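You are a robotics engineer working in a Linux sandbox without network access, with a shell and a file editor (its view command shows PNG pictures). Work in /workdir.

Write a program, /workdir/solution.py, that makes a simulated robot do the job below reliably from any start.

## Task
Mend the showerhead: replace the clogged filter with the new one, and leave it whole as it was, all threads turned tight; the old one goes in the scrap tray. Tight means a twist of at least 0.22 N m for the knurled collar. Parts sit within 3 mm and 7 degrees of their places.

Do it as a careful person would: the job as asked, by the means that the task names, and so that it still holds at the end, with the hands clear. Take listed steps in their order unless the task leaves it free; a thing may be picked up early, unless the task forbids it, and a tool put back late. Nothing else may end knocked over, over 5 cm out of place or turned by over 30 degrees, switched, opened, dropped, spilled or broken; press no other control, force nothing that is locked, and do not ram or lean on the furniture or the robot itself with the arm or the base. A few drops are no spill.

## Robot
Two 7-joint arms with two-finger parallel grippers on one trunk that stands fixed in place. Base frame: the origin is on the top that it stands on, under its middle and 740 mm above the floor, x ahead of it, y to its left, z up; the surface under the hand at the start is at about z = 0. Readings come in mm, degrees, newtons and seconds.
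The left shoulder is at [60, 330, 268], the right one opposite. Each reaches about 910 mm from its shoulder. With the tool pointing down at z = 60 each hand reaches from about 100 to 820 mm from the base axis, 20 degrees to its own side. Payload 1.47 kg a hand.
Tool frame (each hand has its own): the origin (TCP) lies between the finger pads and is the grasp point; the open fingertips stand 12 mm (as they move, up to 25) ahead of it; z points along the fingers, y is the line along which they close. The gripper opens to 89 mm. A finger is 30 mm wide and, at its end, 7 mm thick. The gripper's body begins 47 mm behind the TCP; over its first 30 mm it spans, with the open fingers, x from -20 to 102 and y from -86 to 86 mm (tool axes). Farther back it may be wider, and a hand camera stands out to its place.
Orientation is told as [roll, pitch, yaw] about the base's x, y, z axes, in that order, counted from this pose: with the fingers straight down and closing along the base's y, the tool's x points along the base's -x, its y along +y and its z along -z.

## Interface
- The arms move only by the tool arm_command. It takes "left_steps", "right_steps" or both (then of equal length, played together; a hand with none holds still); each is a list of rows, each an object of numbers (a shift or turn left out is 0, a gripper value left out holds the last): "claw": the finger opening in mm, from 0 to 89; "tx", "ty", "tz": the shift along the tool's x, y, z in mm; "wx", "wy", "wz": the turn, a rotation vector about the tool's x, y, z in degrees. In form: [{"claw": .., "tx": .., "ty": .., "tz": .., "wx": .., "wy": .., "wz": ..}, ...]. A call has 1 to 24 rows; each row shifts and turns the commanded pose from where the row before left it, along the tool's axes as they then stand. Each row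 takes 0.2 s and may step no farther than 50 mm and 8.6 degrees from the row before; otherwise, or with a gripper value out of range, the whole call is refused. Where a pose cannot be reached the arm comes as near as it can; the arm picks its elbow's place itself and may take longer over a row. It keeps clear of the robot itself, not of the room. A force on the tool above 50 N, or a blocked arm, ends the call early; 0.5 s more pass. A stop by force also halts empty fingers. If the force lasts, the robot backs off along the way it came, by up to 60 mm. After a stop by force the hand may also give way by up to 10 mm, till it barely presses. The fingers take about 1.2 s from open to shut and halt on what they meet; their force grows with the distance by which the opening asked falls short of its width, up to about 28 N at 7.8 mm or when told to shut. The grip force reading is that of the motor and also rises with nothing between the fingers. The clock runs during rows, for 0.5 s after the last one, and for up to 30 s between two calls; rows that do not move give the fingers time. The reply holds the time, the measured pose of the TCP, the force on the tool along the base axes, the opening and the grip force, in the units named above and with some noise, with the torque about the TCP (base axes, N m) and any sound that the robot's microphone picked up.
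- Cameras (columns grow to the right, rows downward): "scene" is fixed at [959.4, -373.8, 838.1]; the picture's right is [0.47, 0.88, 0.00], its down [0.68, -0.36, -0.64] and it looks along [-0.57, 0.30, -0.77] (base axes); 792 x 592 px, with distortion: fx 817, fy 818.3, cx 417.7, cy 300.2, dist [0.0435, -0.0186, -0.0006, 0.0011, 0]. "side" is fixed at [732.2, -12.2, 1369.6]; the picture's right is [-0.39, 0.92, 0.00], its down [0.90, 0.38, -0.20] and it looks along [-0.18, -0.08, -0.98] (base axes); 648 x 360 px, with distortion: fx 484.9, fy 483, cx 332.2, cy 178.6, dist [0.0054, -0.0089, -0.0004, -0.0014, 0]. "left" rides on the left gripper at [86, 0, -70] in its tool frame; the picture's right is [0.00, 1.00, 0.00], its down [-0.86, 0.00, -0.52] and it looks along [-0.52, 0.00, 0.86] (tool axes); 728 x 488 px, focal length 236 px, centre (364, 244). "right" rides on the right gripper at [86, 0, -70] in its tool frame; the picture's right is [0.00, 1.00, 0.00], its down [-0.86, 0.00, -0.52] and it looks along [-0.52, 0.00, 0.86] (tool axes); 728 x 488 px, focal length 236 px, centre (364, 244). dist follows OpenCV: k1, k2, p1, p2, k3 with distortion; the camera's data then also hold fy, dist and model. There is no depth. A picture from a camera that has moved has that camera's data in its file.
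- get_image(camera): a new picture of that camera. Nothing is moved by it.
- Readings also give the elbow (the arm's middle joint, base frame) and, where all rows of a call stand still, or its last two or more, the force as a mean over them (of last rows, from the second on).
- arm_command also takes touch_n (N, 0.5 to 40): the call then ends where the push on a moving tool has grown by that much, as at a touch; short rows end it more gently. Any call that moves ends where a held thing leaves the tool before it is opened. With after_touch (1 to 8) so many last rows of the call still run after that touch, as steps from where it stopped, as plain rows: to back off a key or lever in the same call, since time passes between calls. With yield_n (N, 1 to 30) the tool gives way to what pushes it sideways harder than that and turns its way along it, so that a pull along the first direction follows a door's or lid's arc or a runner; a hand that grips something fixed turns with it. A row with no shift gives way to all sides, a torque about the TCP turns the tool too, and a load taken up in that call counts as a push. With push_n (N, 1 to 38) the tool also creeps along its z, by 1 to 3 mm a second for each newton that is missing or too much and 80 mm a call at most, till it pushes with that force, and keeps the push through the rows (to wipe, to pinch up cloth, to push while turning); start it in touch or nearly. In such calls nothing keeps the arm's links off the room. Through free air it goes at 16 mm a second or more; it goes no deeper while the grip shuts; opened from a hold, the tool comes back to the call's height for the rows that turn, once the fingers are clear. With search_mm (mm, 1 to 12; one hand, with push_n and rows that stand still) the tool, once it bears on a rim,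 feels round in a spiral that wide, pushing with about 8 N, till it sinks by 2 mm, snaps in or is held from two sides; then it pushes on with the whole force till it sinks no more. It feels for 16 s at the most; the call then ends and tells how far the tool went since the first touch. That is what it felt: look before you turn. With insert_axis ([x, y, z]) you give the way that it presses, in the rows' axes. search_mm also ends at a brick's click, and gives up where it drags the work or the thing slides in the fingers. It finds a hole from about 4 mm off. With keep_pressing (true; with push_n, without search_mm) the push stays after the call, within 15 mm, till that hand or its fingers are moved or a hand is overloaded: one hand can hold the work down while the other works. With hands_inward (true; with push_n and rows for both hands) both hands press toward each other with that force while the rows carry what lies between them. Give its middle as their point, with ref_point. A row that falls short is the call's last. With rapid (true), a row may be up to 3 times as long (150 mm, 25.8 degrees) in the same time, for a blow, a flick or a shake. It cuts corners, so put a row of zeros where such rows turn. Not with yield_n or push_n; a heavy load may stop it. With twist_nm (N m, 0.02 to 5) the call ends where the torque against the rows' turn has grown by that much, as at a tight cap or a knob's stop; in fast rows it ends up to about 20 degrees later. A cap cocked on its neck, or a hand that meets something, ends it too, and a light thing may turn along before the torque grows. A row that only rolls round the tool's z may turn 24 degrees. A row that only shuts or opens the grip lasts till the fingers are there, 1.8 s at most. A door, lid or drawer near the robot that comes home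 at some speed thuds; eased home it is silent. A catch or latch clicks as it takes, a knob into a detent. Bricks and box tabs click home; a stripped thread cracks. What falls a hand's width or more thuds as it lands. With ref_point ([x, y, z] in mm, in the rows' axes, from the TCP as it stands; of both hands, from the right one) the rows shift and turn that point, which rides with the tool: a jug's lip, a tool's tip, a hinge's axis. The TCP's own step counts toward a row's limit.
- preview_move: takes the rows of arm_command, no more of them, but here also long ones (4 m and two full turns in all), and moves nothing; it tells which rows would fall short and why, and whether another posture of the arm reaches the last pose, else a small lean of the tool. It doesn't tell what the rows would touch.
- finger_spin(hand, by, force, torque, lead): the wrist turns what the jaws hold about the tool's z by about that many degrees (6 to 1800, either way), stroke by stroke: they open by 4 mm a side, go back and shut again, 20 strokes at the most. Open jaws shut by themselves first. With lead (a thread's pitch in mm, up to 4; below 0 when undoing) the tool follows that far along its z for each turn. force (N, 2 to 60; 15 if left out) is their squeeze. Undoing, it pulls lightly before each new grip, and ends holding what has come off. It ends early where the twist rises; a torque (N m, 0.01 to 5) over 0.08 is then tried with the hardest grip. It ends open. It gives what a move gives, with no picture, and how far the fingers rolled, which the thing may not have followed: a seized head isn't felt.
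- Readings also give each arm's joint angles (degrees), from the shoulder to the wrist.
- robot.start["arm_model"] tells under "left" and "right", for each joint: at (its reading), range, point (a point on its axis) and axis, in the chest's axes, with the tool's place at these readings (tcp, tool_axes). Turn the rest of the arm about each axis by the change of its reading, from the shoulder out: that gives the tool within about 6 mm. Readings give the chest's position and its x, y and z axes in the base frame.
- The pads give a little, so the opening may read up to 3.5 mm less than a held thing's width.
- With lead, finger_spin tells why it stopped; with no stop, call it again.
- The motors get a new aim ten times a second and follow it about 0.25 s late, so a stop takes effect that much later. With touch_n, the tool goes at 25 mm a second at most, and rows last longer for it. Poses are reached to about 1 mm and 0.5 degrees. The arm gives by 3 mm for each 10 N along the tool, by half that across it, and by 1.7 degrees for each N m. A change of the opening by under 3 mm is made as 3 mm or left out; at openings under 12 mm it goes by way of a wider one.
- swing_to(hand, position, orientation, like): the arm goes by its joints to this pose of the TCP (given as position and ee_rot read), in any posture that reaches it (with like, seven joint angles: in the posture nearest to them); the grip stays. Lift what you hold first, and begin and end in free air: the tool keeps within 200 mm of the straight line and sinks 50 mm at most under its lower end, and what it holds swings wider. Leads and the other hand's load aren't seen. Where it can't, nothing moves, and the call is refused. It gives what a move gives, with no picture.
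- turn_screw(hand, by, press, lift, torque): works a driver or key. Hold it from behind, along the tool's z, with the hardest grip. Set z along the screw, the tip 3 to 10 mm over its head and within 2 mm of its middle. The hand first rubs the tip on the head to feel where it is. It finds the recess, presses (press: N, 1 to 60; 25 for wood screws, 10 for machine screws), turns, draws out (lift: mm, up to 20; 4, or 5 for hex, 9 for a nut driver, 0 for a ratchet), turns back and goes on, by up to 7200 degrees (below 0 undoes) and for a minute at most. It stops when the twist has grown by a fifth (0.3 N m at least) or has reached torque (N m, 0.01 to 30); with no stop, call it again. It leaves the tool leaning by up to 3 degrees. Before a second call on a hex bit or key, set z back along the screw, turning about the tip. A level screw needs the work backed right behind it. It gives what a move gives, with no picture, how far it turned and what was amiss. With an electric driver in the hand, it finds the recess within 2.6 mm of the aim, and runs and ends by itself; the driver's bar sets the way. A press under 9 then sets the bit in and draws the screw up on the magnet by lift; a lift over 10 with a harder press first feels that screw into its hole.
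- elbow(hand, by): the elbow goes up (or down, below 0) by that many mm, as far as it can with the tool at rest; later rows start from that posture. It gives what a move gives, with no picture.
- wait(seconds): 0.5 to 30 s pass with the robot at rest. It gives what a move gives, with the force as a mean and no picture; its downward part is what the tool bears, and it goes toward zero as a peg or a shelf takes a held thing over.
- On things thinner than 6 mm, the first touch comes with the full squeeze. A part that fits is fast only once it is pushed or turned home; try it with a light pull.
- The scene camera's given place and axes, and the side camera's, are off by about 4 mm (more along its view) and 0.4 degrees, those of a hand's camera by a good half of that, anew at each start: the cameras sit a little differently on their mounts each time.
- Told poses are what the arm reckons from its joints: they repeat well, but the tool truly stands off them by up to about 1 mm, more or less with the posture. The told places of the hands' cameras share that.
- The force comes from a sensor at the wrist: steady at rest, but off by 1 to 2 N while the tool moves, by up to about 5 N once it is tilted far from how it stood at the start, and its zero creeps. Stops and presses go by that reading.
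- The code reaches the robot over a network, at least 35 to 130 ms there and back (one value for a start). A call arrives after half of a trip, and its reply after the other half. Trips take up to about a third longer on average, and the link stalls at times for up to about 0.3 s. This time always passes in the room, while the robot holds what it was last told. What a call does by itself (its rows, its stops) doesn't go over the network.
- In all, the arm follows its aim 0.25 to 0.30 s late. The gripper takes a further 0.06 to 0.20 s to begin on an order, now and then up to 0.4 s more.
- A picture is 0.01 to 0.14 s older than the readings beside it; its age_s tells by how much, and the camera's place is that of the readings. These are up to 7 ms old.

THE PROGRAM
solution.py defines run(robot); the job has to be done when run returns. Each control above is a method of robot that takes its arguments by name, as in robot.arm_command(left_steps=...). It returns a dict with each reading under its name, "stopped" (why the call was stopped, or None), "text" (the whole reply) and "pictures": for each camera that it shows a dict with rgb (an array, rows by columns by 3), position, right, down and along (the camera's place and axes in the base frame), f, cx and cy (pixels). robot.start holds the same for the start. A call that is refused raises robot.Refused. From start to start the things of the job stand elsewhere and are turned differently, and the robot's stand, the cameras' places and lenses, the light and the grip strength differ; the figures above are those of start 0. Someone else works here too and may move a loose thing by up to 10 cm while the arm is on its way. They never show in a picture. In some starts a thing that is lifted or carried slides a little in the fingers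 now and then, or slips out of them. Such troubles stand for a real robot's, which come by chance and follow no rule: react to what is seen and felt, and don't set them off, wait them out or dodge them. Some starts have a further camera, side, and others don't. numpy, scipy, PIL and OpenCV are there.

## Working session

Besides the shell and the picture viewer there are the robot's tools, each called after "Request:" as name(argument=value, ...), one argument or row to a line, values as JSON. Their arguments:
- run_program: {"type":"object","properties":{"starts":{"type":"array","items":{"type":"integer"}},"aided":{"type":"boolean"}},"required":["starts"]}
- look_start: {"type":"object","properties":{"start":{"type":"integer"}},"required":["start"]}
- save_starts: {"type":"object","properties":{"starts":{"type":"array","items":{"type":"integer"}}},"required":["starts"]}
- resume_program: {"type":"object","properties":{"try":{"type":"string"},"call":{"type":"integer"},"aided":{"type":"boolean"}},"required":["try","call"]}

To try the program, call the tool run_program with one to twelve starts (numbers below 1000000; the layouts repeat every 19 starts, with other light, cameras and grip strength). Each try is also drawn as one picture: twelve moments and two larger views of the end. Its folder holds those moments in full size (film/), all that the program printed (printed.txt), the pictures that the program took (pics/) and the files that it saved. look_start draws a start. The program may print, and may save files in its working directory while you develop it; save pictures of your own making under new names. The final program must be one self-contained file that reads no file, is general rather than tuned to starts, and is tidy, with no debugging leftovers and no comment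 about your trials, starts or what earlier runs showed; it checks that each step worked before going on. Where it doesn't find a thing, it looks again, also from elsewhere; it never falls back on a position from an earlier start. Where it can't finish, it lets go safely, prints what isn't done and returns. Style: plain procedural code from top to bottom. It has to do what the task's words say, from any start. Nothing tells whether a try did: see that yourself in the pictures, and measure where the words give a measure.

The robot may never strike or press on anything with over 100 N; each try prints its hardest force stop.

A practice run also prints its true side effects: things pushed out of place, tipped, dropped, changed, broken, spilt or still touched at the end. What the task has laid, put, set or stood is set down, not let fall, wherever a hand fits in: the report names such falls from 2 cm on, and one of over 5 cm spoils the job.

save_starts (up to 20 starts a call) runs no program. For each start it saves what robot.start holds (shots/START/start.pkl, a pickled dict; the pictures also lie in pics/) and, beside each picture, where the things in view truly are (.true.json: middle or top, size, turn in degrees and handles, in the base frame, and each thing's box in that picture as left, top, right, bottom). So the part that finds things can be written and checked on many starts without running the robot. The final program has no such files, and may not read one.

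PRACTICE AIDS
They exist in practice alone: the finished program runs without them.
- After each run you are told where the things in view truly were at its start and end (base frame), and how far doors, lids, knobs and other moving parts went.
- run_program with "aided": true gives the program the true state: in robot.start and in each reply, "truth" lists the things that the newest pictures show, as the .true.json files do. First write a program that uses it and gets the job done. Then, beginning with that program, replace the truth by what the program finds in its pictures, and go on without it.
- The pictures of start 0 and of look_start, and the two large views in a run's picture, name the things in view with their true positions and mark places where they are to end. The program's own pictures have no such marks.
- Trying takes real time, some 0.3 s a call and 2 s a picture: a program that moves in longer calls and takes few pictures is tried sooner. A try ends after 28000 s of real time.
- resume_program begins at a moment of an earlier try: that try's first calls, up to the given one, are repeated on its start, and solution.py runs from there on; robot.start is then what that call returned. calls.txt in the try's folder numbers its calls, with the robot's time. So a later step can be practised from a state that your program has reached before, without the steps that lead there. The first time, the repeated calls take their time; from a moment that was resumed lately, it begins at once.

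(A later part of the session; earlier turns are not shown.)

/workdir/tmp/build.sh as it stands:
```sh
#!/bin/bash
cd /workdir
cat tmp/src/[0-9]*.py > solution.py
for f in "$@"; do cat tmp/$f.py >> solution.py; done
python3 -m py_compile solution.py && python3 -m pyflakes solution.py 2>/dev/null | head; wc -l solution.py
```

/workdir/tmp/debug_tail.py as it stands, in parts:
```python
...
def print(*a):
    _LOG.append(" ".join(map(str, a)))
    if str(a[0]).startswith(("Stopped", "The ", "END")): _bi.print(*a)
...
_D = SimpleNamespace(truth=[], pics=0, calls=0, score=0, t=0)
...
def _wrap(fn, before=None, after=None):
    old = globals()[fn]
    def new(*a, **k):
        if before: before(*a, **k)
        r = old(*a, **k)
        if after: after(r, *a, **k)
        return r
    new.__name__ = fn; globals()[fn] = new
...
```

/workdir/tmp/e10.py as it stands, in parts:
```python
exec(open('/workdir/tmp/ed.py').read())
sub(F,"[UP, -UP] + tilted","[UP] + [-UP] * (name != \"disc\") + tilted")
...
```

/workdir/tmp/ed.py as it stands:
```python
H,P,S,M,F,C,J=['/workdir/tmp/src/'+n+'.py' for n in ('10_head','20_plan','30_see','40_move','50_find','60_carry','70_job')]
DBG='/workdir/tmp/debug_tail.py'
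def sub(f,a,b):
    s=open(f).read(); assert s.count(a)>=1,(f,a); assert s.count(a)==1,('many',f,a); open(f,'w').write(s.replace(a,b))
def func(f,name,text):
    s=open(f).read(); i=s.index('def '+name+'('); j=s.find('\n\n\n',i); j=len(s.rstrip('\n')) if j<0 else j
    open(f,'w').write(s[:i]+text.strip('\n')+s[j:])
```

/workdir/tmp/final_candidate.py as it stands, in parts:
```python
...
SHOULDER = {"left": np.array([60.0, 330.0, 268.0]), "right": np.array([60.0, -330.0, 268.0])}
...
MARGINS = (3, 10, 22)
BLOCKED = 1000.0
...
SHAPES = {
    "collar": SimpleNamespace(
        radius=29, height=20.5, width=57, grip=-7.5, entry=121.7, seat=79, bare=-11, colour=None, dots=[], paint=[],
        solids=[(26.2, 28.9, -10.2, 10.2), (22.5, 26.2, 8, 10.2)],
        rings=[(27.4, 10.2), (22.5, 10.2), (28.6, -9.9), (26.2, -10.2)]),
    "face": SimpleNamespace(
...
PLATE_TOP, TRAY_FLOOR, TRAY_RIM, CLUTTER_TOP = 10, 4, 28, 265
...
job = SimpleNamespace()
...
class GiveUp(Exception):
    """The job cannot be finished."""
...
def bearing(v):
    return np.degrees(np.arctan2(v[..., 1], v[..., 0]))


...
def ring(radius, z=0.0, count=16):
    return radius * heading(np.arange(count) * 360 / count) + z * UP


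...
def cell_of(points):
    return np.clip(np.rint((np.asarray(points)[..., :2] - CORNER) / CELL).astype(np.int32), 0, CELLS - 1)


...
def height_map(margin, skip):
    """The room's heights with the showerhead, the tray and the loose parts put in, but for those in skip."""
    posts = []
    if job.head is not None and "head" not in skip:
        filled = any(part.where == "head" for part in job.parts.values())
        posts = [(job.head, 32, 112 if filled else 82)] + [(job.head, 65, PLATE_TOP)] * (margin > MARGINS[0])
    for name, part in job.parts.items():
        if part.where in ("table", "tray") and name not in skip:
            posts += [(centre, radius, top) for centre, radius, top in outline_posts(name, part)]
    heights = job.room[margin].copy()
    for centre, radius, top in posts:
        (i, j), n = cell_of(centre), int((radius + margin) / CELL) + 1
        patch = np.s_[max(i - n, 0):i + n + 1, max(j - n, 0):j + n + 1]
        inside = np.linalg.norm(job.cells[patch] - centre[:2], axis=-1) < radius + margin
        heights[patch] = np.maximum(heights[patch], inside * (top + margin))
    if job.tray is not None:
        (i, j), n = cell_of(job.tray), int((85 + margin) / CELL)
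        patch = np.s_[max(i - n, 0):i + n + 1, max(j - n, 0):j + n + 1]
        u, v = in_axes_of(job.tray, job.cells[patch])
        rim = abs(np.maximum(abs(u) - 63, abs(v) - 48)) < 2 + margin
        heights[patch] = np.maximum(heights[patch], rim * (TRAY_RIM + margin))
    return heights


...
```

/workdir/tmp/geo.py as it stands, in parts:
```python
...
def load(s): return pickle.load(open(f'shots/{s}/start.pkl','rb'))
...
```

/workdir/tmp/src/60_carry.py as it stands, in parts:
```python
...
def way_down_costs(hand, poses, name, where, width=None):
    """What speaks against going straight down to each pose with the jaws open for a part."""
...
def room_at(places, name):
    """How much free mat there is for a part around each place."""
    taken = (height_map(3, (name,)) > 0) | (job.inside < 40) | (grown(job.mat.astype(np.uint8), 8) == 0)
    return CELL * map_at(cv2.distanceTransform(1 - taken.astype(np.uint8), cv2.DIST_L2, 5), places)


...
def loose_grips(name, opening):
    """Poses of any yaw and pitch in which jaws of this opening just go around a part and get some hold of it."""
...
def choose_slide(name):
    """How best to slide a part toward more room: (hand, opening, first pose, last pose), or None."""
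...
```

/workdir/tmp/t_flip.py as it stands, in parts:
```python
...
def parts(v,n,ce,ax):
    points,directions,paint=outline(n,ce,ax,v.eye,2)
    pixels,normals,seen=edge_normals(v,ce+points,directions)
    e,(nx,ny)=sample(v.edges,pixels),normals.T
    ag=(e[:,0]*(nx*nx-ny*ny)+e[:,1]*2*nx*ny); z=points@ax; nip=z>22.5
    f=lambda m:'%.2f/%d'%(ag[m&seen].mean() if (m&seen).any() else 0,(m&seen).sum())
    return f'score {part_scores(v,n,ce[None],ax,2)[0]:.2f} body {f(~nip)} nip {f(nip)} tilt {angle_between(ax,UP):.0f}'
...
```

View /workdir/runs/046_start38/film.png

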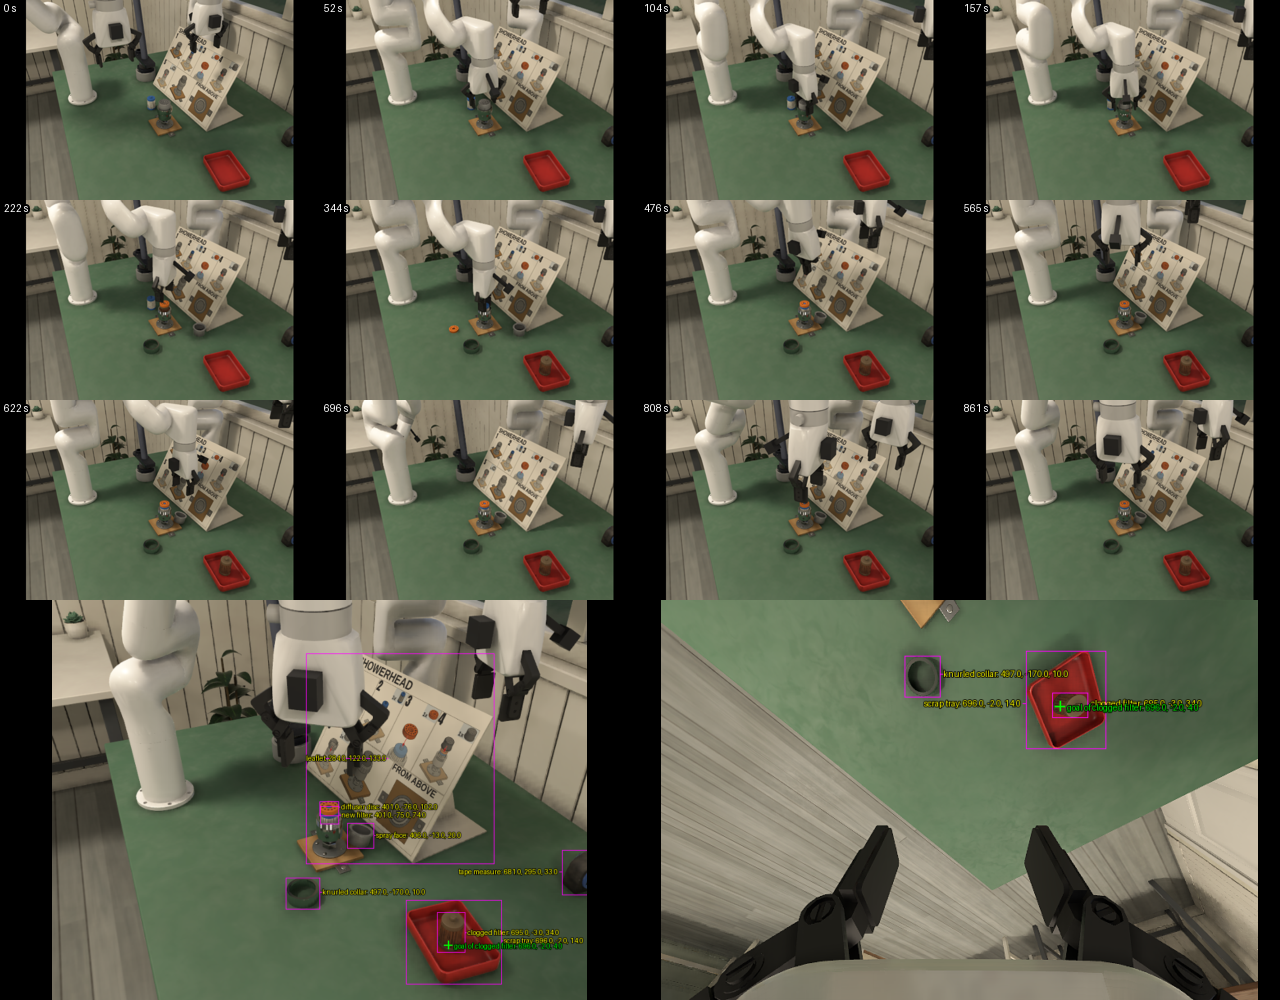

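```bash
cd /workdir && cat tmp/mc3.py; cat tmp/src/30_see.py
```

```text
exec(open('/workdir/tmp/mc0.py').read())
k=int(sys.argv[1]); bad=pickle.load(open(f'tmp/bad{k}.pkl','rb')); last=None; res=[]
extra={0:[(0,'face',np.array([406.8,-10.7,15.2]),-UP),(18,'new filter',np.array([143,-3.6,17.5]),heading(180))],1:[(11,'new filter',np.array([74,-40,17.5]),heading(-10))]}[k]
log=[]
set_jaws=lambda h,o: 40
def travel(h,g,t=None): job.aim[h]=g; log.append(h)
def move(h,*c,**k): job.aim[h]=c[-1]; log.append(c[-1].round().astype(int).tolist()); return False
rise=lambda h:None; inspect=lambda n,l:True
def graspable(name):
    p=job.parts[name]
    for p.by_ends in (False,True)[:1+(abs(p.axis[2])<.4)]:
        for hand in SHOULDER:
            poses=np.vstack([grasp_poses(name,pitch,np.arange(0,360,15. if abs(p.axis[2])>.9 else 180)) for pitch in (0,15,-15,30,-30,45,-40,55)])
            if way_down_costs(hand,poses,name,'table').min()<BLOCKED: return True
    return False
for L,name,c,ax in extra+bad:
    if L!=last: setup(L); last=L
    p=job.parts[name]; keep=copy.deepcopy(p); p.where,p.centre,p.axis='table',c,ax; log.clear(); t=time.time(); n=0
    while n<3 and not (n and graspable(name)) and pull_out(name): n+=1
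    ok=graspable(name); res.append((name,ok,n))
    if len(res)<=len(extra) or not ok: print(L,name,c.round(),round(float(bearing(ax))),ok,n,p.centre.round(),log[:3],round(time.time()-t,1),flush=True)
    job.parts[name]=keep
for name in('new filter','face','collar','disc'):
    R=np.array([r[1:] for r in res if r[0]==name]); print(name,len(R),R[:,0].sum(),np.bincount(R[R[:,0]>0,1]))
# ---------------------------------------------------------------- pictures

def project(view, points):
    """Pixel coordinates and depths of points of the base frame."""
    local = (points - view.eye.astype(points.dtype)) @ view.axes.T.astype(points.dtype)
    depth = np.maximum(local[..., 2], 5)
    x, y = local[..., 0] / depth, local[..., 1] / depth
    if view.distortion is not None:
        k1, k2, p1, p2, k3 = map(float, view.distortion)
        r = np.minimum(x * x + y * y, 1)
        gain = 1 + r * (k1 + r * (k2 + r * k3))
        x, y = x * gain + 2 * p1 * x * y + p2 * (r + 2 * x * x), y * gain + 2 * p2 * x * y + p1 * (r + 2 * y * y)
    return np.stack([x * view.fx + view.cx, y * view.fy + view.cy], -1), depth


def sample(image, pixels):
    flat = np.clip(pixels, -9, 9999).reshape(-1, 2).astype(np.float32)
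    padded = np.resize(flat, (len(flat) // 1024 + 1, 1024, 2))
    values = cv2.remap(image, padded, None, cv2.INTER_LINEAR)
    return values.reshape(-1, *image.shape[2:])[:len(flat)].reshape(pixels.shape[:-1] + image.shape[2:])


def in_sight(view, points):
    """Pixel coordinates of points, and whether each is in the picture with nothing known in front of it."""
    pixels, depth = project(view, points)
    return pixels, (depth > 20) & (sample(view.nearness, pixels) * depth < 1) & (sample(view.frame, pixels) > 0.99)


def hide(view, points, wholly=False):
    """Marks what lies behind the convex body with these corners as hidden, or wholly all that shows in its outline."""
    pixels, depth = project(view, points)
    if depth.min() > 5:
        mask = np.zeros(view.frame.shape, np.uint8)
        cv2.fillConvexPoly(mask, cv2.convexHull(np.clip(pixels, -9999, 9999).astype(np.int32)), 1)
        np.maximum(view.nearness, 1 if wholly else 1 / depth.mean(), out=view.nearness, where=mask > 0)


def hide_robot(view, camera):
    ball = unit(box_points((-1, -1, -1), (1, 1, 1), 1))
    for hand, shoulder in SHOULDER.items():
        if hand != camera:
            for *centre, radius in arm_model(hand, tool_pose(hand)[None])[0][0]:
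                hide(view, centre + 1.15 * radius * ball)
        for z, radius in ((0, 58), (60, 50), (120, 55), (180, 65), (240, 70)):
            hide(view, shoulder * [1, 1, 0] + np.vstack([ring(radius, z), ring(radius, z + 60)]))
    hide(view, np.vstack([ring(47), ring(47, 85)]))
    hide(view, box_points((-108, -30, 85), (72, 30, 116), 200))
    for z in range(110, 900, 130):
        hide(view, np.vstack([ring(24, h) - [0.26 * (h - 110), 0, 0] for h in (z, z + 130)]))
    if camera in SHOULDER:
        for low, high in hand_boxes(job.reading[camera + "_width"])[:6]:
            corners = box_points(np.maximum(low, [-99, -99, -62]), high, 200)
            hide(view, view.tcp + corners @ view.tool.T, True)
        view.nearness[int(view.cy + 0.72 * view.fy):] = 1


def leaflet_points(across, z):
    """Points of the leaflet's slanted board, in its own axes."""
    across, z = (a.ravel() for a in np.meshgrid(across, z))
    return np.stack([across, z / LEAFLET_SLOPE - LEAFLET_HALF_DEPTH, z], -1)


def hide_things(view, subject):
    """Marks what lies behind the leaflet, the showerhead and the parts other than the subject as hidden."""
    if job.leaflet is not None:
        for across in np.arange(-LEAFLET_HALF_WIDTH, LEAFLET_HALF_WIDTH, 70):
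            for z in np.arange(0, LEAFLET_TOP, 53):
                tile = leaflet_points([across - 5, across + 75], [z, z + 58])
                hide(view, tile @ turn(job.leaflet[2]).T + job.leaflet * [1, 1, 0], view.wary)
    if job.head is not None and (subject is None or job.parts[subject].where != "head"):
        hide(view, job.head + np.vstack([ring(34, 10), ring(30, 85), ring(22, 110)]))
    for name, part in job.parts.items():
        in_front = part.where in ("table", "tray", "hand") or (subject, name, part.where) == ("collar", "face", "head")
        if name != subject and in_front:
            centre, axis = part_pose(name)
            hide(view, centre + body_points(name, axis, 3))


def make_view(camera, picture, subject=None):
    """A picture with its camera's data, its colours and edges, and a map of what is hidden in it.

    A wary view is one for a search: in it, a part must show its colour, and the leaflet's pictures do not count.
    """
    rgb = np.asarray(picture["rgb"], np.float32)
    view = SimpleNamespace(
        eye=np.array(picture["position"], float), distortion=picture.get("dist"), colours={},
        axes=np.array([picture["right"], picture["down"], picture["along"]], float),
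        fx=float(picture["f"]), fy=float(picture.get("fy", picture["f"])),
        cx=float(picture["cx"]) - 0.5, cy=float(picture["cy"]) - 0.5, rgb=cv2.GaussianBlur(rgb, (0, 0), 0.6),
        frame=np.ones(rgb.shape[:2], np.float32), nearness=np.zeros(rgb.shape[:2], np.float32),
        wary=subject is None or job.parts[subject].where == "lost")
    if camera in SHOULDER:
        place, axes = job.mount[camera]
        view.tcp, view.tool = np.array(job.reading[camera + "_position"]), view.axes.T @ axes
        view.eye = view.tcp + view.tool @ place

    level = np.log(cv2.GaussianBlur(rgb, (0, 0), 0.9) + 8)
    chroma = level[..., ::2] - level[..., 1:2]
    some, mat = chroma[::4, ::4].reshape(-1, 2), np.array(COLOURS["mat"])
    for within in (0.16, 0.1, 0.08):
        close = np.linalg.norm(some - mat, axis=1) < within
        mat = np.median(some[close], 0) if close.sum() > 200 else mat
    view.chroma = chroma - (mat - COLOURS["mat"]).astype(np.float32)
    view.light = level[..., 1] - np.median(level[::4, ::4, 1].ravel()[close] if close.any() else level)

    red = view.rgb[..., 0]
    view.dark = 1 - red / (cv2.morphologyEx(red, cv2.MORPH_CLOSE, np.ones((11, 11), np.uint8)) + 1)
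    gx, gy = (cv2.Sobel(level, cv2.CV_32F, *order) / 8 for order in ((1, 0), (0, 1)))
    xx, yy, xy = (cv2.GaussianBlur(dot(a, b), (0, 0), 0.9) for a, b in ((gx, gx), (gy, gy), (gx, gy)))
    weak = 0.0006 + 4 * np.median((xx + yy)[::4, ::4].ravel()[close] if close.any() else 0)
    view.edges = np.dstack([xx - yy, 2 * xy]) / (xx + yy + weak)[..., None].astype(np.float32)
    hide_robot(view, camera)
    hide_things(view, subject)
    return view


def look(camera, subject=None):
    return make_view(camera, job.robot.get_image(camera=camera)["pictures"][camera], subject)


def close_look(hand, subject):
    """A picture from a hand's camera, once the arm has come to rest."""
    call("wait", seconds=0.5)
    check_hold(hand)
    return look(hand, subject)


def colour_map(view, colour):
    """How well each pixel fits any shade of a colour, from 0 to 1; with no colour, how much of an edge it shows."""
    if colour is None:
        return np.linalg.norm(view.edges, axis=-1)
    if colour not in view.colours:
        misfit = np.inf
        for shade in np.atleast_2d(COLOURS[colour]).astype(np.float32):
            off, strength = view.chroma - shade, np.linalg.norm(shade)
            along = off @ unit(shade)
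            across = (dot(off, off) - along ** 2) / (0.055 + 0.08 * strength) ** 2
            misfit = np.minimum(misfit, across + (along / (0.055 + 0.22 * strength)) ** 2)
        darkest = {"cream": -0.3, "grey": -1.0}.get(colour, -1.6)
        view.colours[colour] = (np.exp(-misfit / 2) * np.clip((view.light - darkest) / 0.3, 0, 1)).astype(np.float32)
    return view.colours[colour]


def top_view(views, colour, z, near, reach):
    """Maps of a colour at the height z, within reach of a place: its mean over the views, and its highest value."""
    (i0, j0), (i1, j1) = cell_of(np.array(near[:2]) - reach), cell_of(np.array(near[:2]) + reach)
    patch = np.s_[i0:i1 + 1, j0:j1 + 1]
    points = np.dstack([job.cells[patch], np.full_like(job.cells[patch][..., 0], z)])
    total, count, highest = np.zeros((3, CELLS, CELLS), np.float32)
    for view in views:
        pixels, seen = in_sight(view, points)
        value = sample(colour_map(view, colour), pixels) * seen
        total[patch] += value
        count[patch] += seen
        highest[patch] = np.maximum(highest[patch], value)
    return (total + 0.06) / (count + 0.2), highest


def match(views, layers, near, reach, step, yaws):
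    """The place (x, y, yaw) where layers of (colour, points at one height, weight) fit best, and their score."""
    size = reach + max(np.abs(points[:, :2]).max() for _, points, _ in layers)
    maps = {key: top_view(views, *key, near, size)[0] for key in {(colour, p[0, 2]) for colour, p, _ in layers}}
    span = np.arange(-reach, reach + 1, step)
    places = np.stack(np.meshgrid(near[0] + span, near[1] + span, yaws), -1).reshape(-1, 3)
    places = places[map_at(job.inside, places) > 30]
    steps = np.array([step, step, yaws[1] - yaws[0] if len(yaws) > 1 else 0])
    for _ in range(4):
        along, across, scores = heading(places[:, 2]), heading(places[:, 2] + 90), 0
        for colour, points, weight in layers:
            for x, y, z in points:
                scores += weight / len(points) * map_at(maps[colour, z], places + x * along + y * across)
        best = places[np.argsort(-scores)[:12]]
        steps = steps / 2
        places = (best[:, None] + (np.indices((5, 5, 5)).reshape(3, -1).T - 2) * steps).reshape(-1, 3)
    return best[0], scores.max()


def rectangle(half_x, half_y, z, step):
    points = box_points((-half_x, -half_y, -step), (half_x, half_y, step), step)
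    return points[points[:, 2] == 0] + z * UP


def find_head(views):
    layers = [("wood", ring(43, PLATE_TOP, 24), 0.4), ("grey", np.vstack([ring(6, 111, 4), ring(15, 111, 8)]), 0.3),
              ("mat", ring(82, 0, 24), 0.3)]
    place, score = match(views, layers, (350, 0), 800, 10, [0])
    return place * [1, 1, 0] if score > 0.45 else None


def find_tray(views, near=(350, 0), reach=800):
    layers = [("red", rectangle(60, 45, TRAY_RIM, 12), 0.5), ("red", rectangle(54, 39, 0, 12), 0.5),
              ("red", rectangle(70, 55, TRAY_RIM, 12), -0.3), ("red", rectangle(68, 53, 0, 12), -0.3)]
    place, score = match(views, layers, near, reach, 16, np.arange(0, 180, 20))
    return place if score > 0.3 else None


def find_leaflet(views):
    inside, outside = np.arange(-200, 201, 25), [-228, 228]
    layers = [("mat", np.c_[inside, np.full(len(inside), -LEAFLET_HALF_DEPTH - 14), 0 * inside], 0.25),
              ("mat", leaflet_points(inside, [10]), -0.25)]
    for z in (10, 70, 135, 200, 255):
        layers += [("cream", leaflet_points(inside, [z]), 0.15), ("cream", leaflet_points(outside, [z]), -0.06)]
    place, score = match(views, layers, (200, 0), 750, 30, np.arange(0, 360, 10))
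    return place if score > 0.35 else None


def map_table(views):
    """Adds the mat that the views show to what is known of it, and maps how far inside its outline each cell lies."""
    job.mat |= top_view(views, "mat", 0, (200, 0), 1100)[1] > 0.6
    mat = 1 - grown(1 - job.mat.astype(np.uint8), 8)
    labels = cv2.connectedComponents(grown(mat, 40))[1]
    own = (labels == np.bincount(labels[mat > 0]).argmax()) & (mat > 0)
    table = np.zeros((CELLS, CELLS), np.uint8)
    cv2.fillConvexPoly(table, cv2.convexHull(cv2.findNonZero(own.astype(np.uint8))), 1)
    within, beyond = (cv2.distanceTransform(area, cv2.DIST_L2, 5) for area in (table, 1 - table))
    job.inside = CELL * (within - beyond)


def map_obstacles():
    """Works out what stands in the way: the leaflet, the wall along the table's edge behind it, and anything tall
    that may stand where neither mat nor a known thing was seen."""
    heights = stand_heights()
    if job.leaflet is not None:
        across, back = in_axes_of(job.leaflet, job.cells)
        board = (abs(across) < LEAFLET_HALF_WIDTH + 5) & (abs(back) < LEAFLET_HALF_DEPTH + 4)
        slope = np.clip((back + LEAFLET_HALF_DEPTH + 6) * LEAFLET_SLOPE, 0, LEAFLET_TOP + 4)
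        heights = np.maximum(heights, board * slope).astype(np.float32)
        normals = heading(job.leaflet[2] + np.arange(60, 121))
        edges = (job.cells[abs(job.inside) < 6] @ normals[:, :2].T).max(0)
        nearest = np.argmin(edges - normals @ job.leaflet)
        job.wall = np.r_[normals[nearest], edges[nearest]]
    parts = [(part.centre, 60) for part in job.parts.values() if part.where == "table"]
    for thing, radius in [(job.head, 105), (job.tray, 110)] + parts:
        if thing is not None:
            job.mat |= np.linalg.norm(job.cells - thing[:2], axis=-1) < radius
    explained = job.mat | (grown(heights, 30) > 0) | (job.inside < 0)
    clutter = grown(1 - grown(explained.astype(np.uint8), 12), 16) > 0
    set_room(np.maximum(heights, CLUTTER_TOP * clutter).astype(np.float32))


def unhidden(shape, points, eye):
    """Which points of a part, in its own axes, the part itself leaves in sight from the eye."""
    rays = eye - points
    rise = np.where(abs(rays[:, 2]) < 1e-6, 1e-6, rays[:, 2])
    clear = np.ones(len(points), bool)
    for bore, radius, low, high in shape.solids:
        ends = np.sort([(low + 1 - points[:, 2]) / rise, (high - 1 - points[:, 2]) / rise], axis=0).clip(0, 1)
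        nearest = np.clip(-dot(points[:, :2], rays[:, :2]) / dot(rays[:, :2], rays[:, :2]), *ends)
        radii = np.linalg.norm(points[:, :2] + np.vstack([nearest, ends])[..., None] * rays[:, :2], axis=-1)
        clear &= (radii.min(0) > radius - 0.5) | (radii.max(0) < bore + 0.3) | (ends[1] <= ends[0])
    return clear


def outline(name, centre, axis, eye, spacing):
    """What shows of a part: points on its edges, the edges' directions, and points of its colour."""
    shape, frame = SHAPES[name], frame_of(axis, eye - centre)
    eye = (eye - centre) @ frame
    points = [ring(radius, z, int(6.3 * (radius + 5) / spacing)) for radius, z in shape.rings]
    directions = [unit(np.cross(UP, p)) for p in points]
    for _, radius, low, high in shape.solids:
        if eye[0] > radius:
            graze = np.degrees(np.arccos(radius / eye[0]))
            heights = np.arange(low + spacing / 2, high, 2 * spacing)[:, None] * UP
            points += [radius * heading(side * graze) + heights for side in (1, -1)]
            directions += [UP + 0 * heights] * 2
    points, directions = np.vstack(points), np.vstack(directions)
    paint = np.vstack([np.zeros((0, 3))] + [ring(radius, z, 12) for radius, z in shape.paint])
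    clear = unhidden(shape, points, eye)
    sunk = job.parts[name].where == "head" and abs(axis[2]) > 0.75
    if sunk and (name != "face" or job.parts["collar"].where == "head"):
        clear &= points[:, 2] * np.sign(axis[2]) > shape.bare
    return points[clear] @ frame.T, directions[clear] @ frame.T, paint[unhidden(shape, paint, eye)] @ frame.T


def edge_normals(view, points, directions):
    pixels, seen = in_sight(view, points)
    along = unit(project(view, points + 0.1 * directions)[0] - pixels)
    return pixels, along[..., ::-1] * [1, -1], seen


def shows_dots(view, name, centre, axis):
    return bool(SHAPES[name].dots) and angle_between(axis, unit(view.eye - centre)) < 62


def dottedness(view, name, centres, axis):
    """How clearly the circles of dots show on a part's top, from 0 to 1."""
    shape, frame = SHAPES[name], frame_of(axis, view.eye - centres[0])
    on, off = (np.vstack([ring(radius + shift, shape.height / 2, 29) for radius in shape.dots]) @ frame.T
               for shift in (0, -3))
    on, off = (np.minimum(sample(view.dark, project(view, centres[:, None] + p)[0]), 0.4).mean(1) for p in (on, off))
    return np.clip((on - off) / 0.12, 0, 1)


def part_scores(view, name, centres, axis, spacing=4.0):
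    """How well the picture shows the part at each of the centres, from 0 to about 1."""
    points, directions, paint = outline(name, centres.mean(0), axis, view.eye, spacing)
    pixels, normals, seen = edge_normals(view, centres[:, None] + points, directions)
    edges, (nx, ny) = sample(view.edges, pixels), np.moveaxis(normals, -1, 0)
    agreement = (edges[..., 0] * (nx * nx - ny * ny) + edges[..., 1] * 2 * nx * ny) * seen
    scores = agreement.sum(1) / np.maximum(seen.sum(1), 0.6 * len(points) + 0.1)
    if "filter" in name and job.parts[name].where != "hand":
        nipple = points @ axis > 22.5
        scores += 0.3 * (agreement - 0.2 * seen)[:, nipple].sum(1) / max(nipple.sum(), 20 / spacing)
    if shows_dots(view, name, centres.mean(0), axis):
        scores = 0.65 * scores + 0.35 * dottedness(view, name, centres, axis)
    if len(paint):
        pixels, seen = in_sight(view, centres[:, None] + paint)
        coloured = (sample(colour_map(view, SHAPES[name].colour), pixels) * seen).sum(1)
        least = 0.3 if view.wary else 1 if job.parts[name].where == "hand" else 0.7
        scores *= np.clip(least + 1.5 * coloured / np.maximum(seen.sum(1), 0.5 * len(paint)), 0, 1)
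    return scores


def edge_marks(view, name, centre, axis, reach):
    """Points of a part's outline with the pixels of the edges near them, the edges' normals and their weights."""
    points, directions, _ = outline(name, centre, axis, view.eye, 1.5)
    pixels, normals, seen = edge_normals(view, centre + points, directions)
    offsets = np.arange(-reach - 1, reach + 1.1, 0.5)
    profile = sample(view.rgb, pixels[:, None] + offsets[:, None] * normals[:, None])
    slope, offsets = np.linalg.norm(profile[:, 2:] - profile[:, :-2], axis=-1), offsets[1:-1]
    peaks = (slope[:, 1:-1] >= slope[:, :-2]) & (slope[:, 1:-1] > slope[:, 2:])
    merit = peaks * slope[:, 1:-1] / (slope[:, 1:-1] + 10) * np.exp(-(offsets[1:-1] / reach) ** 2)
    rows, best = np.arange(len(points)), merit.argmax(1) + 1
    before, at, after = (slope[rows, best + i] for i in (-1, 0, 1))
    shift = offsets[best] + np.clip(0.25 * (after - before) / np.maximum(2 * at - before - after, 1e-3), -0.3, 0.3)
    return points, pixels + shift[:, None] * normals, normals, seen * peaks.any(1) * at / (at + 12)


def dot_marks(view, name, centre, axis):
    """The same for the dark dots on the top of the face or the disc, each taken to lie on one of its circles."""
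    shape, top = SHAPES[name], centre + axis * SHAPES[name].height / 2
    if not shows_dots(view, name, centre, axis):
        return np.zeros((0, 3)), np.zeros((0, 2)), np.zeros((0, 2)), np.zeros(0)
    rim = project(view, top + ring(shape.dots[-1] + 3) @ frame_of(axis, view.eye - centre).T)[0]
    dark = view.dark * cv2.fillConvexPoly(np.zeros(view.dark.shape, np.uint8), np.int32(np.rint(rim)), 1)
    dark = np.maximum(dark - max(0.15, 0.5 * dark.max()), 0)
    count, labels = cv2.connectedComponents((dark > 0).astype(np.uint8), connectivity=4)
    rows, columns = np.nonzero(dark)
    mass, u, v = (np.bincount(labels[rows, columns], dark[rows, columns] * a, count)[1:] for a in (1, columns, rows))
    pixels = np.c_[u / mass, v / mass]
    rays = np.c_[(pixels - (view.cx, view.cy)) / (view.fx, view.fy), np.ones(len(pixels))] @ view.axes
    spots = view.eye - top + rays * (dot(top - view.eye, axis) / dot(rays, axis))[:, None]
    off = abs(np.linalg.norm(spots, axis=1)[:, None] - shape.dots)
    points = top + unit(spots) * np.array(shape.dots)[off.argmin(1), None]
    _, normals, seen = edge_normals(view, points, unit(np.cross(axis, spots)))
    return points - centre, pixels, normals, 2.5 * seen * (off.min(1) < 2)


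def refine(view, name, centre, axis, give, frame=np.eye(3)):
    """Draws a part's pose onto the picture's edges. give: how far it may shift and turn on the frame's axes."""
    def moved(change):
        change = change * give
        return centre + frame @ change[:3], Rotation.from_rotvec(frame @ change[3:], degrees=True)

    def misfit(change):
        middle, rotation = moved(change)
        off = weights * dot(project(view, middle + rotation.apply(points))[0] - pixels, normals)
        return np.r_[off / np.sqrt(np.sqrt(1 + (off / outlier) ** 4)), 1.5 * change]

    change = np.zeros(6)
    for reach, outlier in ((4, 1.6), (3, 1), (2, 0.6), (2, 0.4)):
        middle, rotation = moved(change)
        pose = view, name, middle, rotation.apply(axis)
        points, pixels, normals, weights = map(np.concatenate, zip(edge_marks(*pose, reach), dot_marks(*pose)))
        points = rotation.inv().apply(points)
        change = least_squares(misfit, change, max_nfev=8).x
    middle, rotation = moved(change)
    return middle, rotation.apply(axis)


def best_fit(view, name, guesses, give, frame=np.eye(3), near=None, rough=False):
    """Of guesses (centres, axis), the pose that the picture bears out best: (score, centre, axis).

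    A pose loses score by turning the part over, and the more so if the view does not show the collar's lip well.
    With near, it also loses by its distance from that point and by any smaller turn. Rough guesses get a second round.
    """
    def scores(centres, axis, spacing):
        turned = angle_between(axis, known)
        loss = overturn * (turned > 120)
        if near is not None:
            loss += 0.006 * np.linalg.norm(centres - near, axis=1) + 0.004 * min(turned, 180 - turned)
        return part_scores(view, name, centres, axis, spacing) - loss

    def best_of(guesses):
        rated = [(scores(centres, axis, 4), centres, axis) for centres, axis in guesses]
        rated.sort(key=lambda item: -item[0].max())
        return [(centres[each.argmax()], axis) for each, centres, axis in rated]

    middle, known = part_pose(name)
    overturn = 0.3 if name == "collar" and not 0.35 < abs(unit(view.eye - middle) @ known) < 0.93 else 0.04
    ranked = best_of(guesses)
    if rough:
        ranked = best_of((spread(centre, 7.5, 1.5), way * frame_of(axis, UP) @ lean) for centre, axis in ranked[:14]
                         for lean in [UP] + tilted([10], 6) for way in (1, -1))
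    fits = [refine(view, name, centre, axis, np.array(give), frame) for centre, axis in ranked[:5 + 3 * rough]]
    return max(((scores(centre[None], axis, 2)[0], centre, axis) for centre, axis in fits), key=lambda item: item[0])
```

```bash
cd /workdir && ls runs/046_start38/pics | head -50; ls tmp/*.py; cat runs/046_start38/pics/010_*.json | head -40
```

```text
305_scene.json
305_scene.png
306_left.json
306_left.png
307_right.json
307_right.png
308_side.json
308_side.png
309_scene.json
309_scene.png
310_left.json
310_left.png
311_right.json
311_right.png
312_side.json
312_side.png
317_right.json
317_right.png
318_scene.json
318_scene.png
319_left.json
319_left.png
320_right.json
320_right.png
321_side.json
321_side.png
326_right.json
326_right.png
327_scene.json
327_scene.png
328_left.json
328_left.png
329_right.json
329_right.png
330_side.json
330_side.png
335_right.json
335_right.png
340_scene.json
340_scene.png
341_left.json
341_left.png
342_right.json
342_right.png
343_side.json
343_side.png
351_right.json
351_right.png
352_scene.json
352_scene.png
tmp/debug_tail.py
tmp/dev.py
tmp/drop_tail.py
tmp/e1.py
tmp/e10.py
tmp/e2.py
tmp/e3.py
tmp/e4.py
tmp/e5.py
tmp/e6.py
tmp/e7.py
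tmp/e8.py
tmp/e9.py
tmp/ed.py
tmp/exp_keep.py
tmp/exp_mount.py
tmp/exp_round.py
tmp/final_candidate.py
tmp/g1.py
tmp/g2.py
tmp/g3.py
tmp/g4.py
tmp/geo.py
tmp/lib.py
tmp/m.py
tmp/mc0.py
tmp/mc1.py
tmp/mc2.py
tmp/mc3.py
tmp/mc4.py
tmp/mk_resume.py
tmp/mont.py
tmp/noside_tail.py
tmp/rep.py
tmp/resume_tail.py
tmp/slip_tail.py
tmp/t_38.py
tmp/t_48.py
tmp/t_arm.py
tmp/t_cmp.py
tmp/t_col.py
tmp/t_col2.py
tmp/t_col3.py
tmp/t_crop.py
tmp/t_dims.py
tmp/t_dims2.py
tmp/t_disc.py
tmp/t_elb.py
tmp/t_elb2.py
tmp/t_f16.py
tmp/t_first.py
tmp/t_fit.py
tmp/t_flip.py
tmp/t_grip.py
tmp/t_hand.py
tmp/t_hard.py
tmp/t_inhand.py
tmp/t_kin.py
tmp/t_mask.py
tmp/t_moved.py
tmp/t_nip.py
tmp/t_nip2.py
tmp/t_one.py
tmp/t_place.py
tmp/t_plan.py
tmp/t_pres.py
tmp/t_r34.py
tmp/t_real.py
tmp/t_reg.py
tmp/t_reg2.py
tmp/t_show.py
tmp/t_sight.py
tmp/t_slide.py
tmp/t_start.py
tmp/t_tcp.py
tmp/t_wall.py
tmp/t_why.py
tmp/t_x.pycat: 'runs/046_start38/pics/010_*.json': No such file or directory
```

```bash
cd /workdir && cat >> tmp/debug_tail.py <<'EOF'
def _dump(n):
    _D.dumps = getattr(_D, "dumps", 0) + 1
    if _D.dumps <= 3: _pickle.dump({k: v for k, v in vars(job).items() if k != "robot"}, open(f"pull{_D.dumps}.pkl", "wb"))
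_wrap("choose_slide", _dump)
EOF
cat > tmp/stop_tail.py <<'EOF'
def _stop(r, n):
    if not r: raise GiveUp("no slide")
_wrap("pull_out", after=_stop)
EOF
tmp/build.sh debug_tail resume_tail stop_tail; cat tmp/mc0.py
```

```text
1887 solution.py
exec(open('/workdir/tmp/rep.py').read())
RUNS={}
for r in sorted(glob.glob('runs/04[23]_*')): RUNS[int(r.split('start')[1])%19]=r[5:]
def setup(L):
    run=RUNS[L]; cs=cases(run); c=[c for c in cs if c['subject']=='new filter'][0]
    restore_full(c,L); job.doubt=0
    y=re.search(r'hand \w+ \[ *(-?\d+)\. +(-?\d+)\.',open(f'runs/{run}/log.txt').read()); job.yaws=np.array([float(y[1]),float(y[2])])
    job.parts['new filter'].where='lost'; job.parts['old filter'].where='lost'
    return c
def samples(name,rng,n):
    "half free positions, half rolled against something"
    H=height_map(3,(name,)); x,y=job.cells.transpose(2,0,1)
    solid=(H>16)&~((x>-112)&(x<75)&(abs(y)<34)&(np.hypot(x,y)>50))
    solid|=np.linalg.norm(job.cells-job.head[:2],axis=-1)<58
    D=CELL*cv2.distanceTransform((~solid).astype(np.uint8),cv2.DIST_L2,5)+3
    out=[]
    while len(out)<n:
        p=job.head+np.r_[rng.normal(0,110,2),0]; ax=heading(rng.uniform(0,360)) if 'filter' in name else UP
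        ends=lambda p:np.array([p+s*ax*(1 if 'filter' in name else 0) for s in(-14,0,14)])
        ok=lambda p:map_at(D,ends(p)).min()>SHAPES[name].radius and map_at(job.inside,p)>20
        if not ok(p) or floor_at(p)[0]=='tray': continue
        if 'filter' in name and len(out)%2:
            d=np.cross(ax,UP); k=0
            while ok(p+2*d) and k<150: p=p+2*d; k+=1
            if k==150 or map_at(job.inside,p)<30: continue
        out.append((p+support(name,ax)*UP,ax))
    return out
```

Request:
resume_program(
  try="038_start38",
  call=262,
  aided=true,
)

```text
start 38: the program ran to its end; ended at 510 s after 29 calls; force stops 0; side effects: none; picture: runs/047_start38/film.png
truly, at the start (base frame, mm): new filter middle [269.0, -78.0, 30.0], turned 75.0 degrees; spray face middle [400.0, -75.0, 96.0], turned 0.0 degrees; knurled collar middle [400.0, -75.0, 79.0], turned 0.0 degrees; scrap tray top [696.0, -2.0, 4.0], turned -7.0 degrees; leaflet middle [284.0, 122.0, 133.0], turned 6.0 degrees; scrap tray middle [696.0, -2.0, 14.0], turned -7.0 degrees; tape measure middle [681.0, 295.0, 33.0], turned 87.0 degrees
truly, at the end (base frame, mm): new filter middle [401.0, -75.0, 74.0], turned 74.0 degrees; diffuser disc middle [401.0, -76.0, 102.0], turned -1.0 degrees; spray face middle [406.0, -13.0, 20.0], turned 175.0 degrees; knurled collar middle [497.0, -170.0, 10.0], turned 115.0 degrees; clogged filter middle [695.0, -3.0, 34.0], turned 0.0 degrees; scrap tray top [696.0, -2.0, 4.0], turned -7.0 degrees; leaflet middle [284.0, 122.0, 133.0], turned 6.0 degrees; scrap tray middle [696.0, -2.0, 14.0], turned -7.0 degrees; tape measure middle [681.0, 295.0, 33.0], turned 87.0 degrees
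Stopped no slide
END [c29 p18 t510] cpu 19
```

```bash
cd /workdir && ls runs/047_start38; cat > tmp/t_pull.py <<'EOF'
import sys,glob,pickle
exec("".join(open(f).read() for f in sorted(glob.glob('/workdir/tmp/src/[0-9]*.py'))))
vars(job).update(pickle.load(open(f'/workdir/runs/{sys.argv[1]}/pull{sys.argv[3] if len(sys.argv)>3 else 1}.pkl','rb')))
name=sys.argv[2]; part=job.parts[name]
print(job.head,job.leaflet,job.wall,part)
ways = np.vstack([ring(30), ring(60), ring(100)])[:, None] * np.linspace(0, 1, 4)[:, None]
room = room_at(part.centre + ways, name)
gains = np.minimum(room[:, -1], 90) - room[0, 0]
useful = (gains > 5) & (room.min(1) >= min(room[0, 0], SHAPES[name].radius))
print(room[0,0]); print(np.c_[bearing(ways[:,-1]).round(),room.round(),useful][gains>5])
for hand, opening in product(SHOULDER, (48, 60, 72, 84)):
    poses = loose_grips(name, opening)
    if len(poses):
        c=way_down_costs(hand, poses, name, part.where, opening)
        print(hand,opening,len(poses),(c<BLOCKED).sum(),poses[np.argsort(c)[:3]].round().tolist(),np.sort(c)[:3].round())
H=height_map(3,(name,)); i,j=cell_of(part.centre); im=np.clip(H[i-50:i+50,j-50:j+50]*2+(H[i-50:i+50,j-50:j+50]>0)*50,0,255).astype(np.uint8)
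im=cv2.cvtColor(cv2.resize(im,None,fx=8,fy=8,interpolation=0),cv2.COLOR_GRAY2BGR); cv2.circle(im,(404,404),int(SHAPES[name].radius*2),(0,0,255),1); cv2.imwrite('/workdir/tmp/o.png',im)
print(choose_slide(name))
EOF
python3 tmp/t_pull.py 047_start38 face
```

```text
calls.txt
cases.pkl
film
film.png
log.txt
pics
printed.txt
pull1.pkl
solution.py
[400.33553036 -75.51070688   0.        ] [282.5  120.     6.25] [1.30895956e-02 9.99914328e-01 0.00000000e+00 4.24623914e+02] namespace(where='table', centre=array([406.81144568, -10.78161263,  15.22921349]), axis=array([-9.87257817e-04, -1.40508207e-03, -9.99998526e-01]), yaw=np.float64(-139.8), by_ends=False, misses=[array([390.5, -65.8, 218.7]), array([400.33553036, -75.51070688,  96.2       ])], searches=1, hand='right', width=0.0, fell=False)
32.0
[[   0.   32.   33.   35.   39.    1.]
 [   0.   32.   35.   46.   48.    1.]
 [ -22.   32.   26.   31.   43.    1.]
 [   0.   32.   41.   49.   53.    1.]
 [-158.   32.   23.   34.   55.    0.]
 [ -45.   32.   17.   22.   44.    0.]
 [ -22.   32.   29.   44.   71.    1.]]
left 60 2000 0 [[408.0, -12.0, 29.0, 0.0, -0.0, 144.0], [418.0, -18.0, 29.0, 0.0, 0.0, 148.0], [395.0, -14.0, 29.0, 0.0, -0.0, 194.0]] [1000. 1000. 1000.]
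left 72 1322 0 [[410.0, -7.0, 26.0, 0.0, -0.0, 231.0], [411.0, -14.0, 26.0, 0.0, -0.0, 145.0], [411.0, -5.0, 26.0, 0.0, -0.0, 55.0]] [1000. 1000. 1000.]
right 60 2000 0 [[400.0, -23.0, 29.0, 0.0, -0.0, 59.0], [398.0, -8.0, 29.0, 0.0, 0.0, 343.0], [420.0, -9.0, 29.0, 0.0, -0.0, 7.0]] [1000. 1000. 1000.]
right 72 1265 0 [[414.0, -21.0, 26.0, 0.0, 0.0, 125.0], [408.0, -8.0, 26.0, 0.0, -0.0, 241.0], [396.0, -17.0, 26.0, 0.0, -0.0, 210.0]] [1000. 1000. 1000.]
None
```

```bash
cd /workdir && cp -r tmp/src tmp/src_before_posts && python3 - <<'EOF'
exec(open('/workdir/tmp/ed.py').read())
sub(P,'''        filled = any(part.where == "head" for part in job.parts.values())
        posts = [(job.head, 32, 112 if filled else 82)] + [(job.head, 65, PLATE_TOP)] * (margin > MARGINS[0])
''','''        posts = [(job.head, 32, 82)] + [(job.head, 65, PLATE_TOP)] * (margin > MARGINS[0])
        posts += [(job.head, shape.radius + 3, shape.seat + shape.height / 2 + 3) for name, shape in SHAPES.items()
                  if job.parts[name].where == "head"]
''')
EOF
python3 tmp/t_pull.py 047_start38 face | tail -6
```

```text
left 72 1322 0 [[410.0, -7.0, 26.0, 0.0, -0.0, 231.0], [411.0, -14.0, 26.0, 0.0, -0.0, 145.0], [411.0, -5.0, 26.0, 0.0, -0.0, 55.0]] [1000. 1000. 1000.]
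right 60 2000 3 [[403.0, -6.0, 32.0, 0.0, 15.0, 123.0], [407.0, -21.0, 33.0, 0.0, 24.0, 92.0], [405.0, -23.0, 33.0, 0.0, 25.0, 82.0]] [ 8. 11. 12.]
right 72 1265 0 [[414.0, -21.0, 26.0, 0.0, 0.0, 125.0], [408.0, -8.0, 26.0, 0.0, -0.0, 241.0], [396.0, -17.0, 26.0, 0.0, -0.0, 210.0]] [1000. 1000. 1000.]
('right', 60, array([406.97241362, -19.23560356,  33.21958614,   0.        ,
        22.52809755,  91.09080657]), array([506.97241362, -19.23560356,  33.21958614,   0.        ,
        22.52809755,  91.09080657]))
```

```bash
cd /workdir && tmp/build.sh debug_tail resume_tail stop_tail
```

```text
1888 solution.py
```

Request:
resume_program(
  try="038_start38",
  call=262,
  aided=true,
)

```text
start 38: the program ran to its end; ended at 827 s after 190 calls; force stops 0; side effects: none; picture: runs/048_start38/film.png
truly, at the start (base frame, mm): new filter middle [269.0, -78.0, 30.0], turned 75.0 degrees; spray face middle [400.0, -75.0, 96.0], turned 0.0 degrees; knurled collar middle [400.0, -75.0, 79.0], turned 0.0 degrees; scrap tray top [696.0, -2.0, 4.0], turned -7.0 degrees; leaflet middle [284.0, 122.0, 133.0], turned 6.0 degrees; scrap tray middle [696.0, -2.0, 14.0], turned -7.0 degrees; tape measure middle [681.0, 295.0, 33.0], turned 87.0 degrees
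truly, at the end (base frame, mm): spray face middle [400.0, -75.0, 96.0], turned -137.0 degrees; knurled collar middle [400.0, -75.0, 79.0], turned 103.0 degrees; clogged filter middle [695.0, -3.0, 34.0], turned 0.0 degrees; scrap tray top [696.0, -2.0, 4.0], turned -7.0 degrees; tape measure middle [681.0, 295.0, 33.0], turned 87.0 degrees; scrap tray middle [696.0, -2.0, 14.0], turned -7.0 degrees; leaflet middle [284.0, 122.0, 133.0], turned 6.0 degrees
The collar is tightened with 0.57 N m.
END [c190 p42 t827] cpu 67
```

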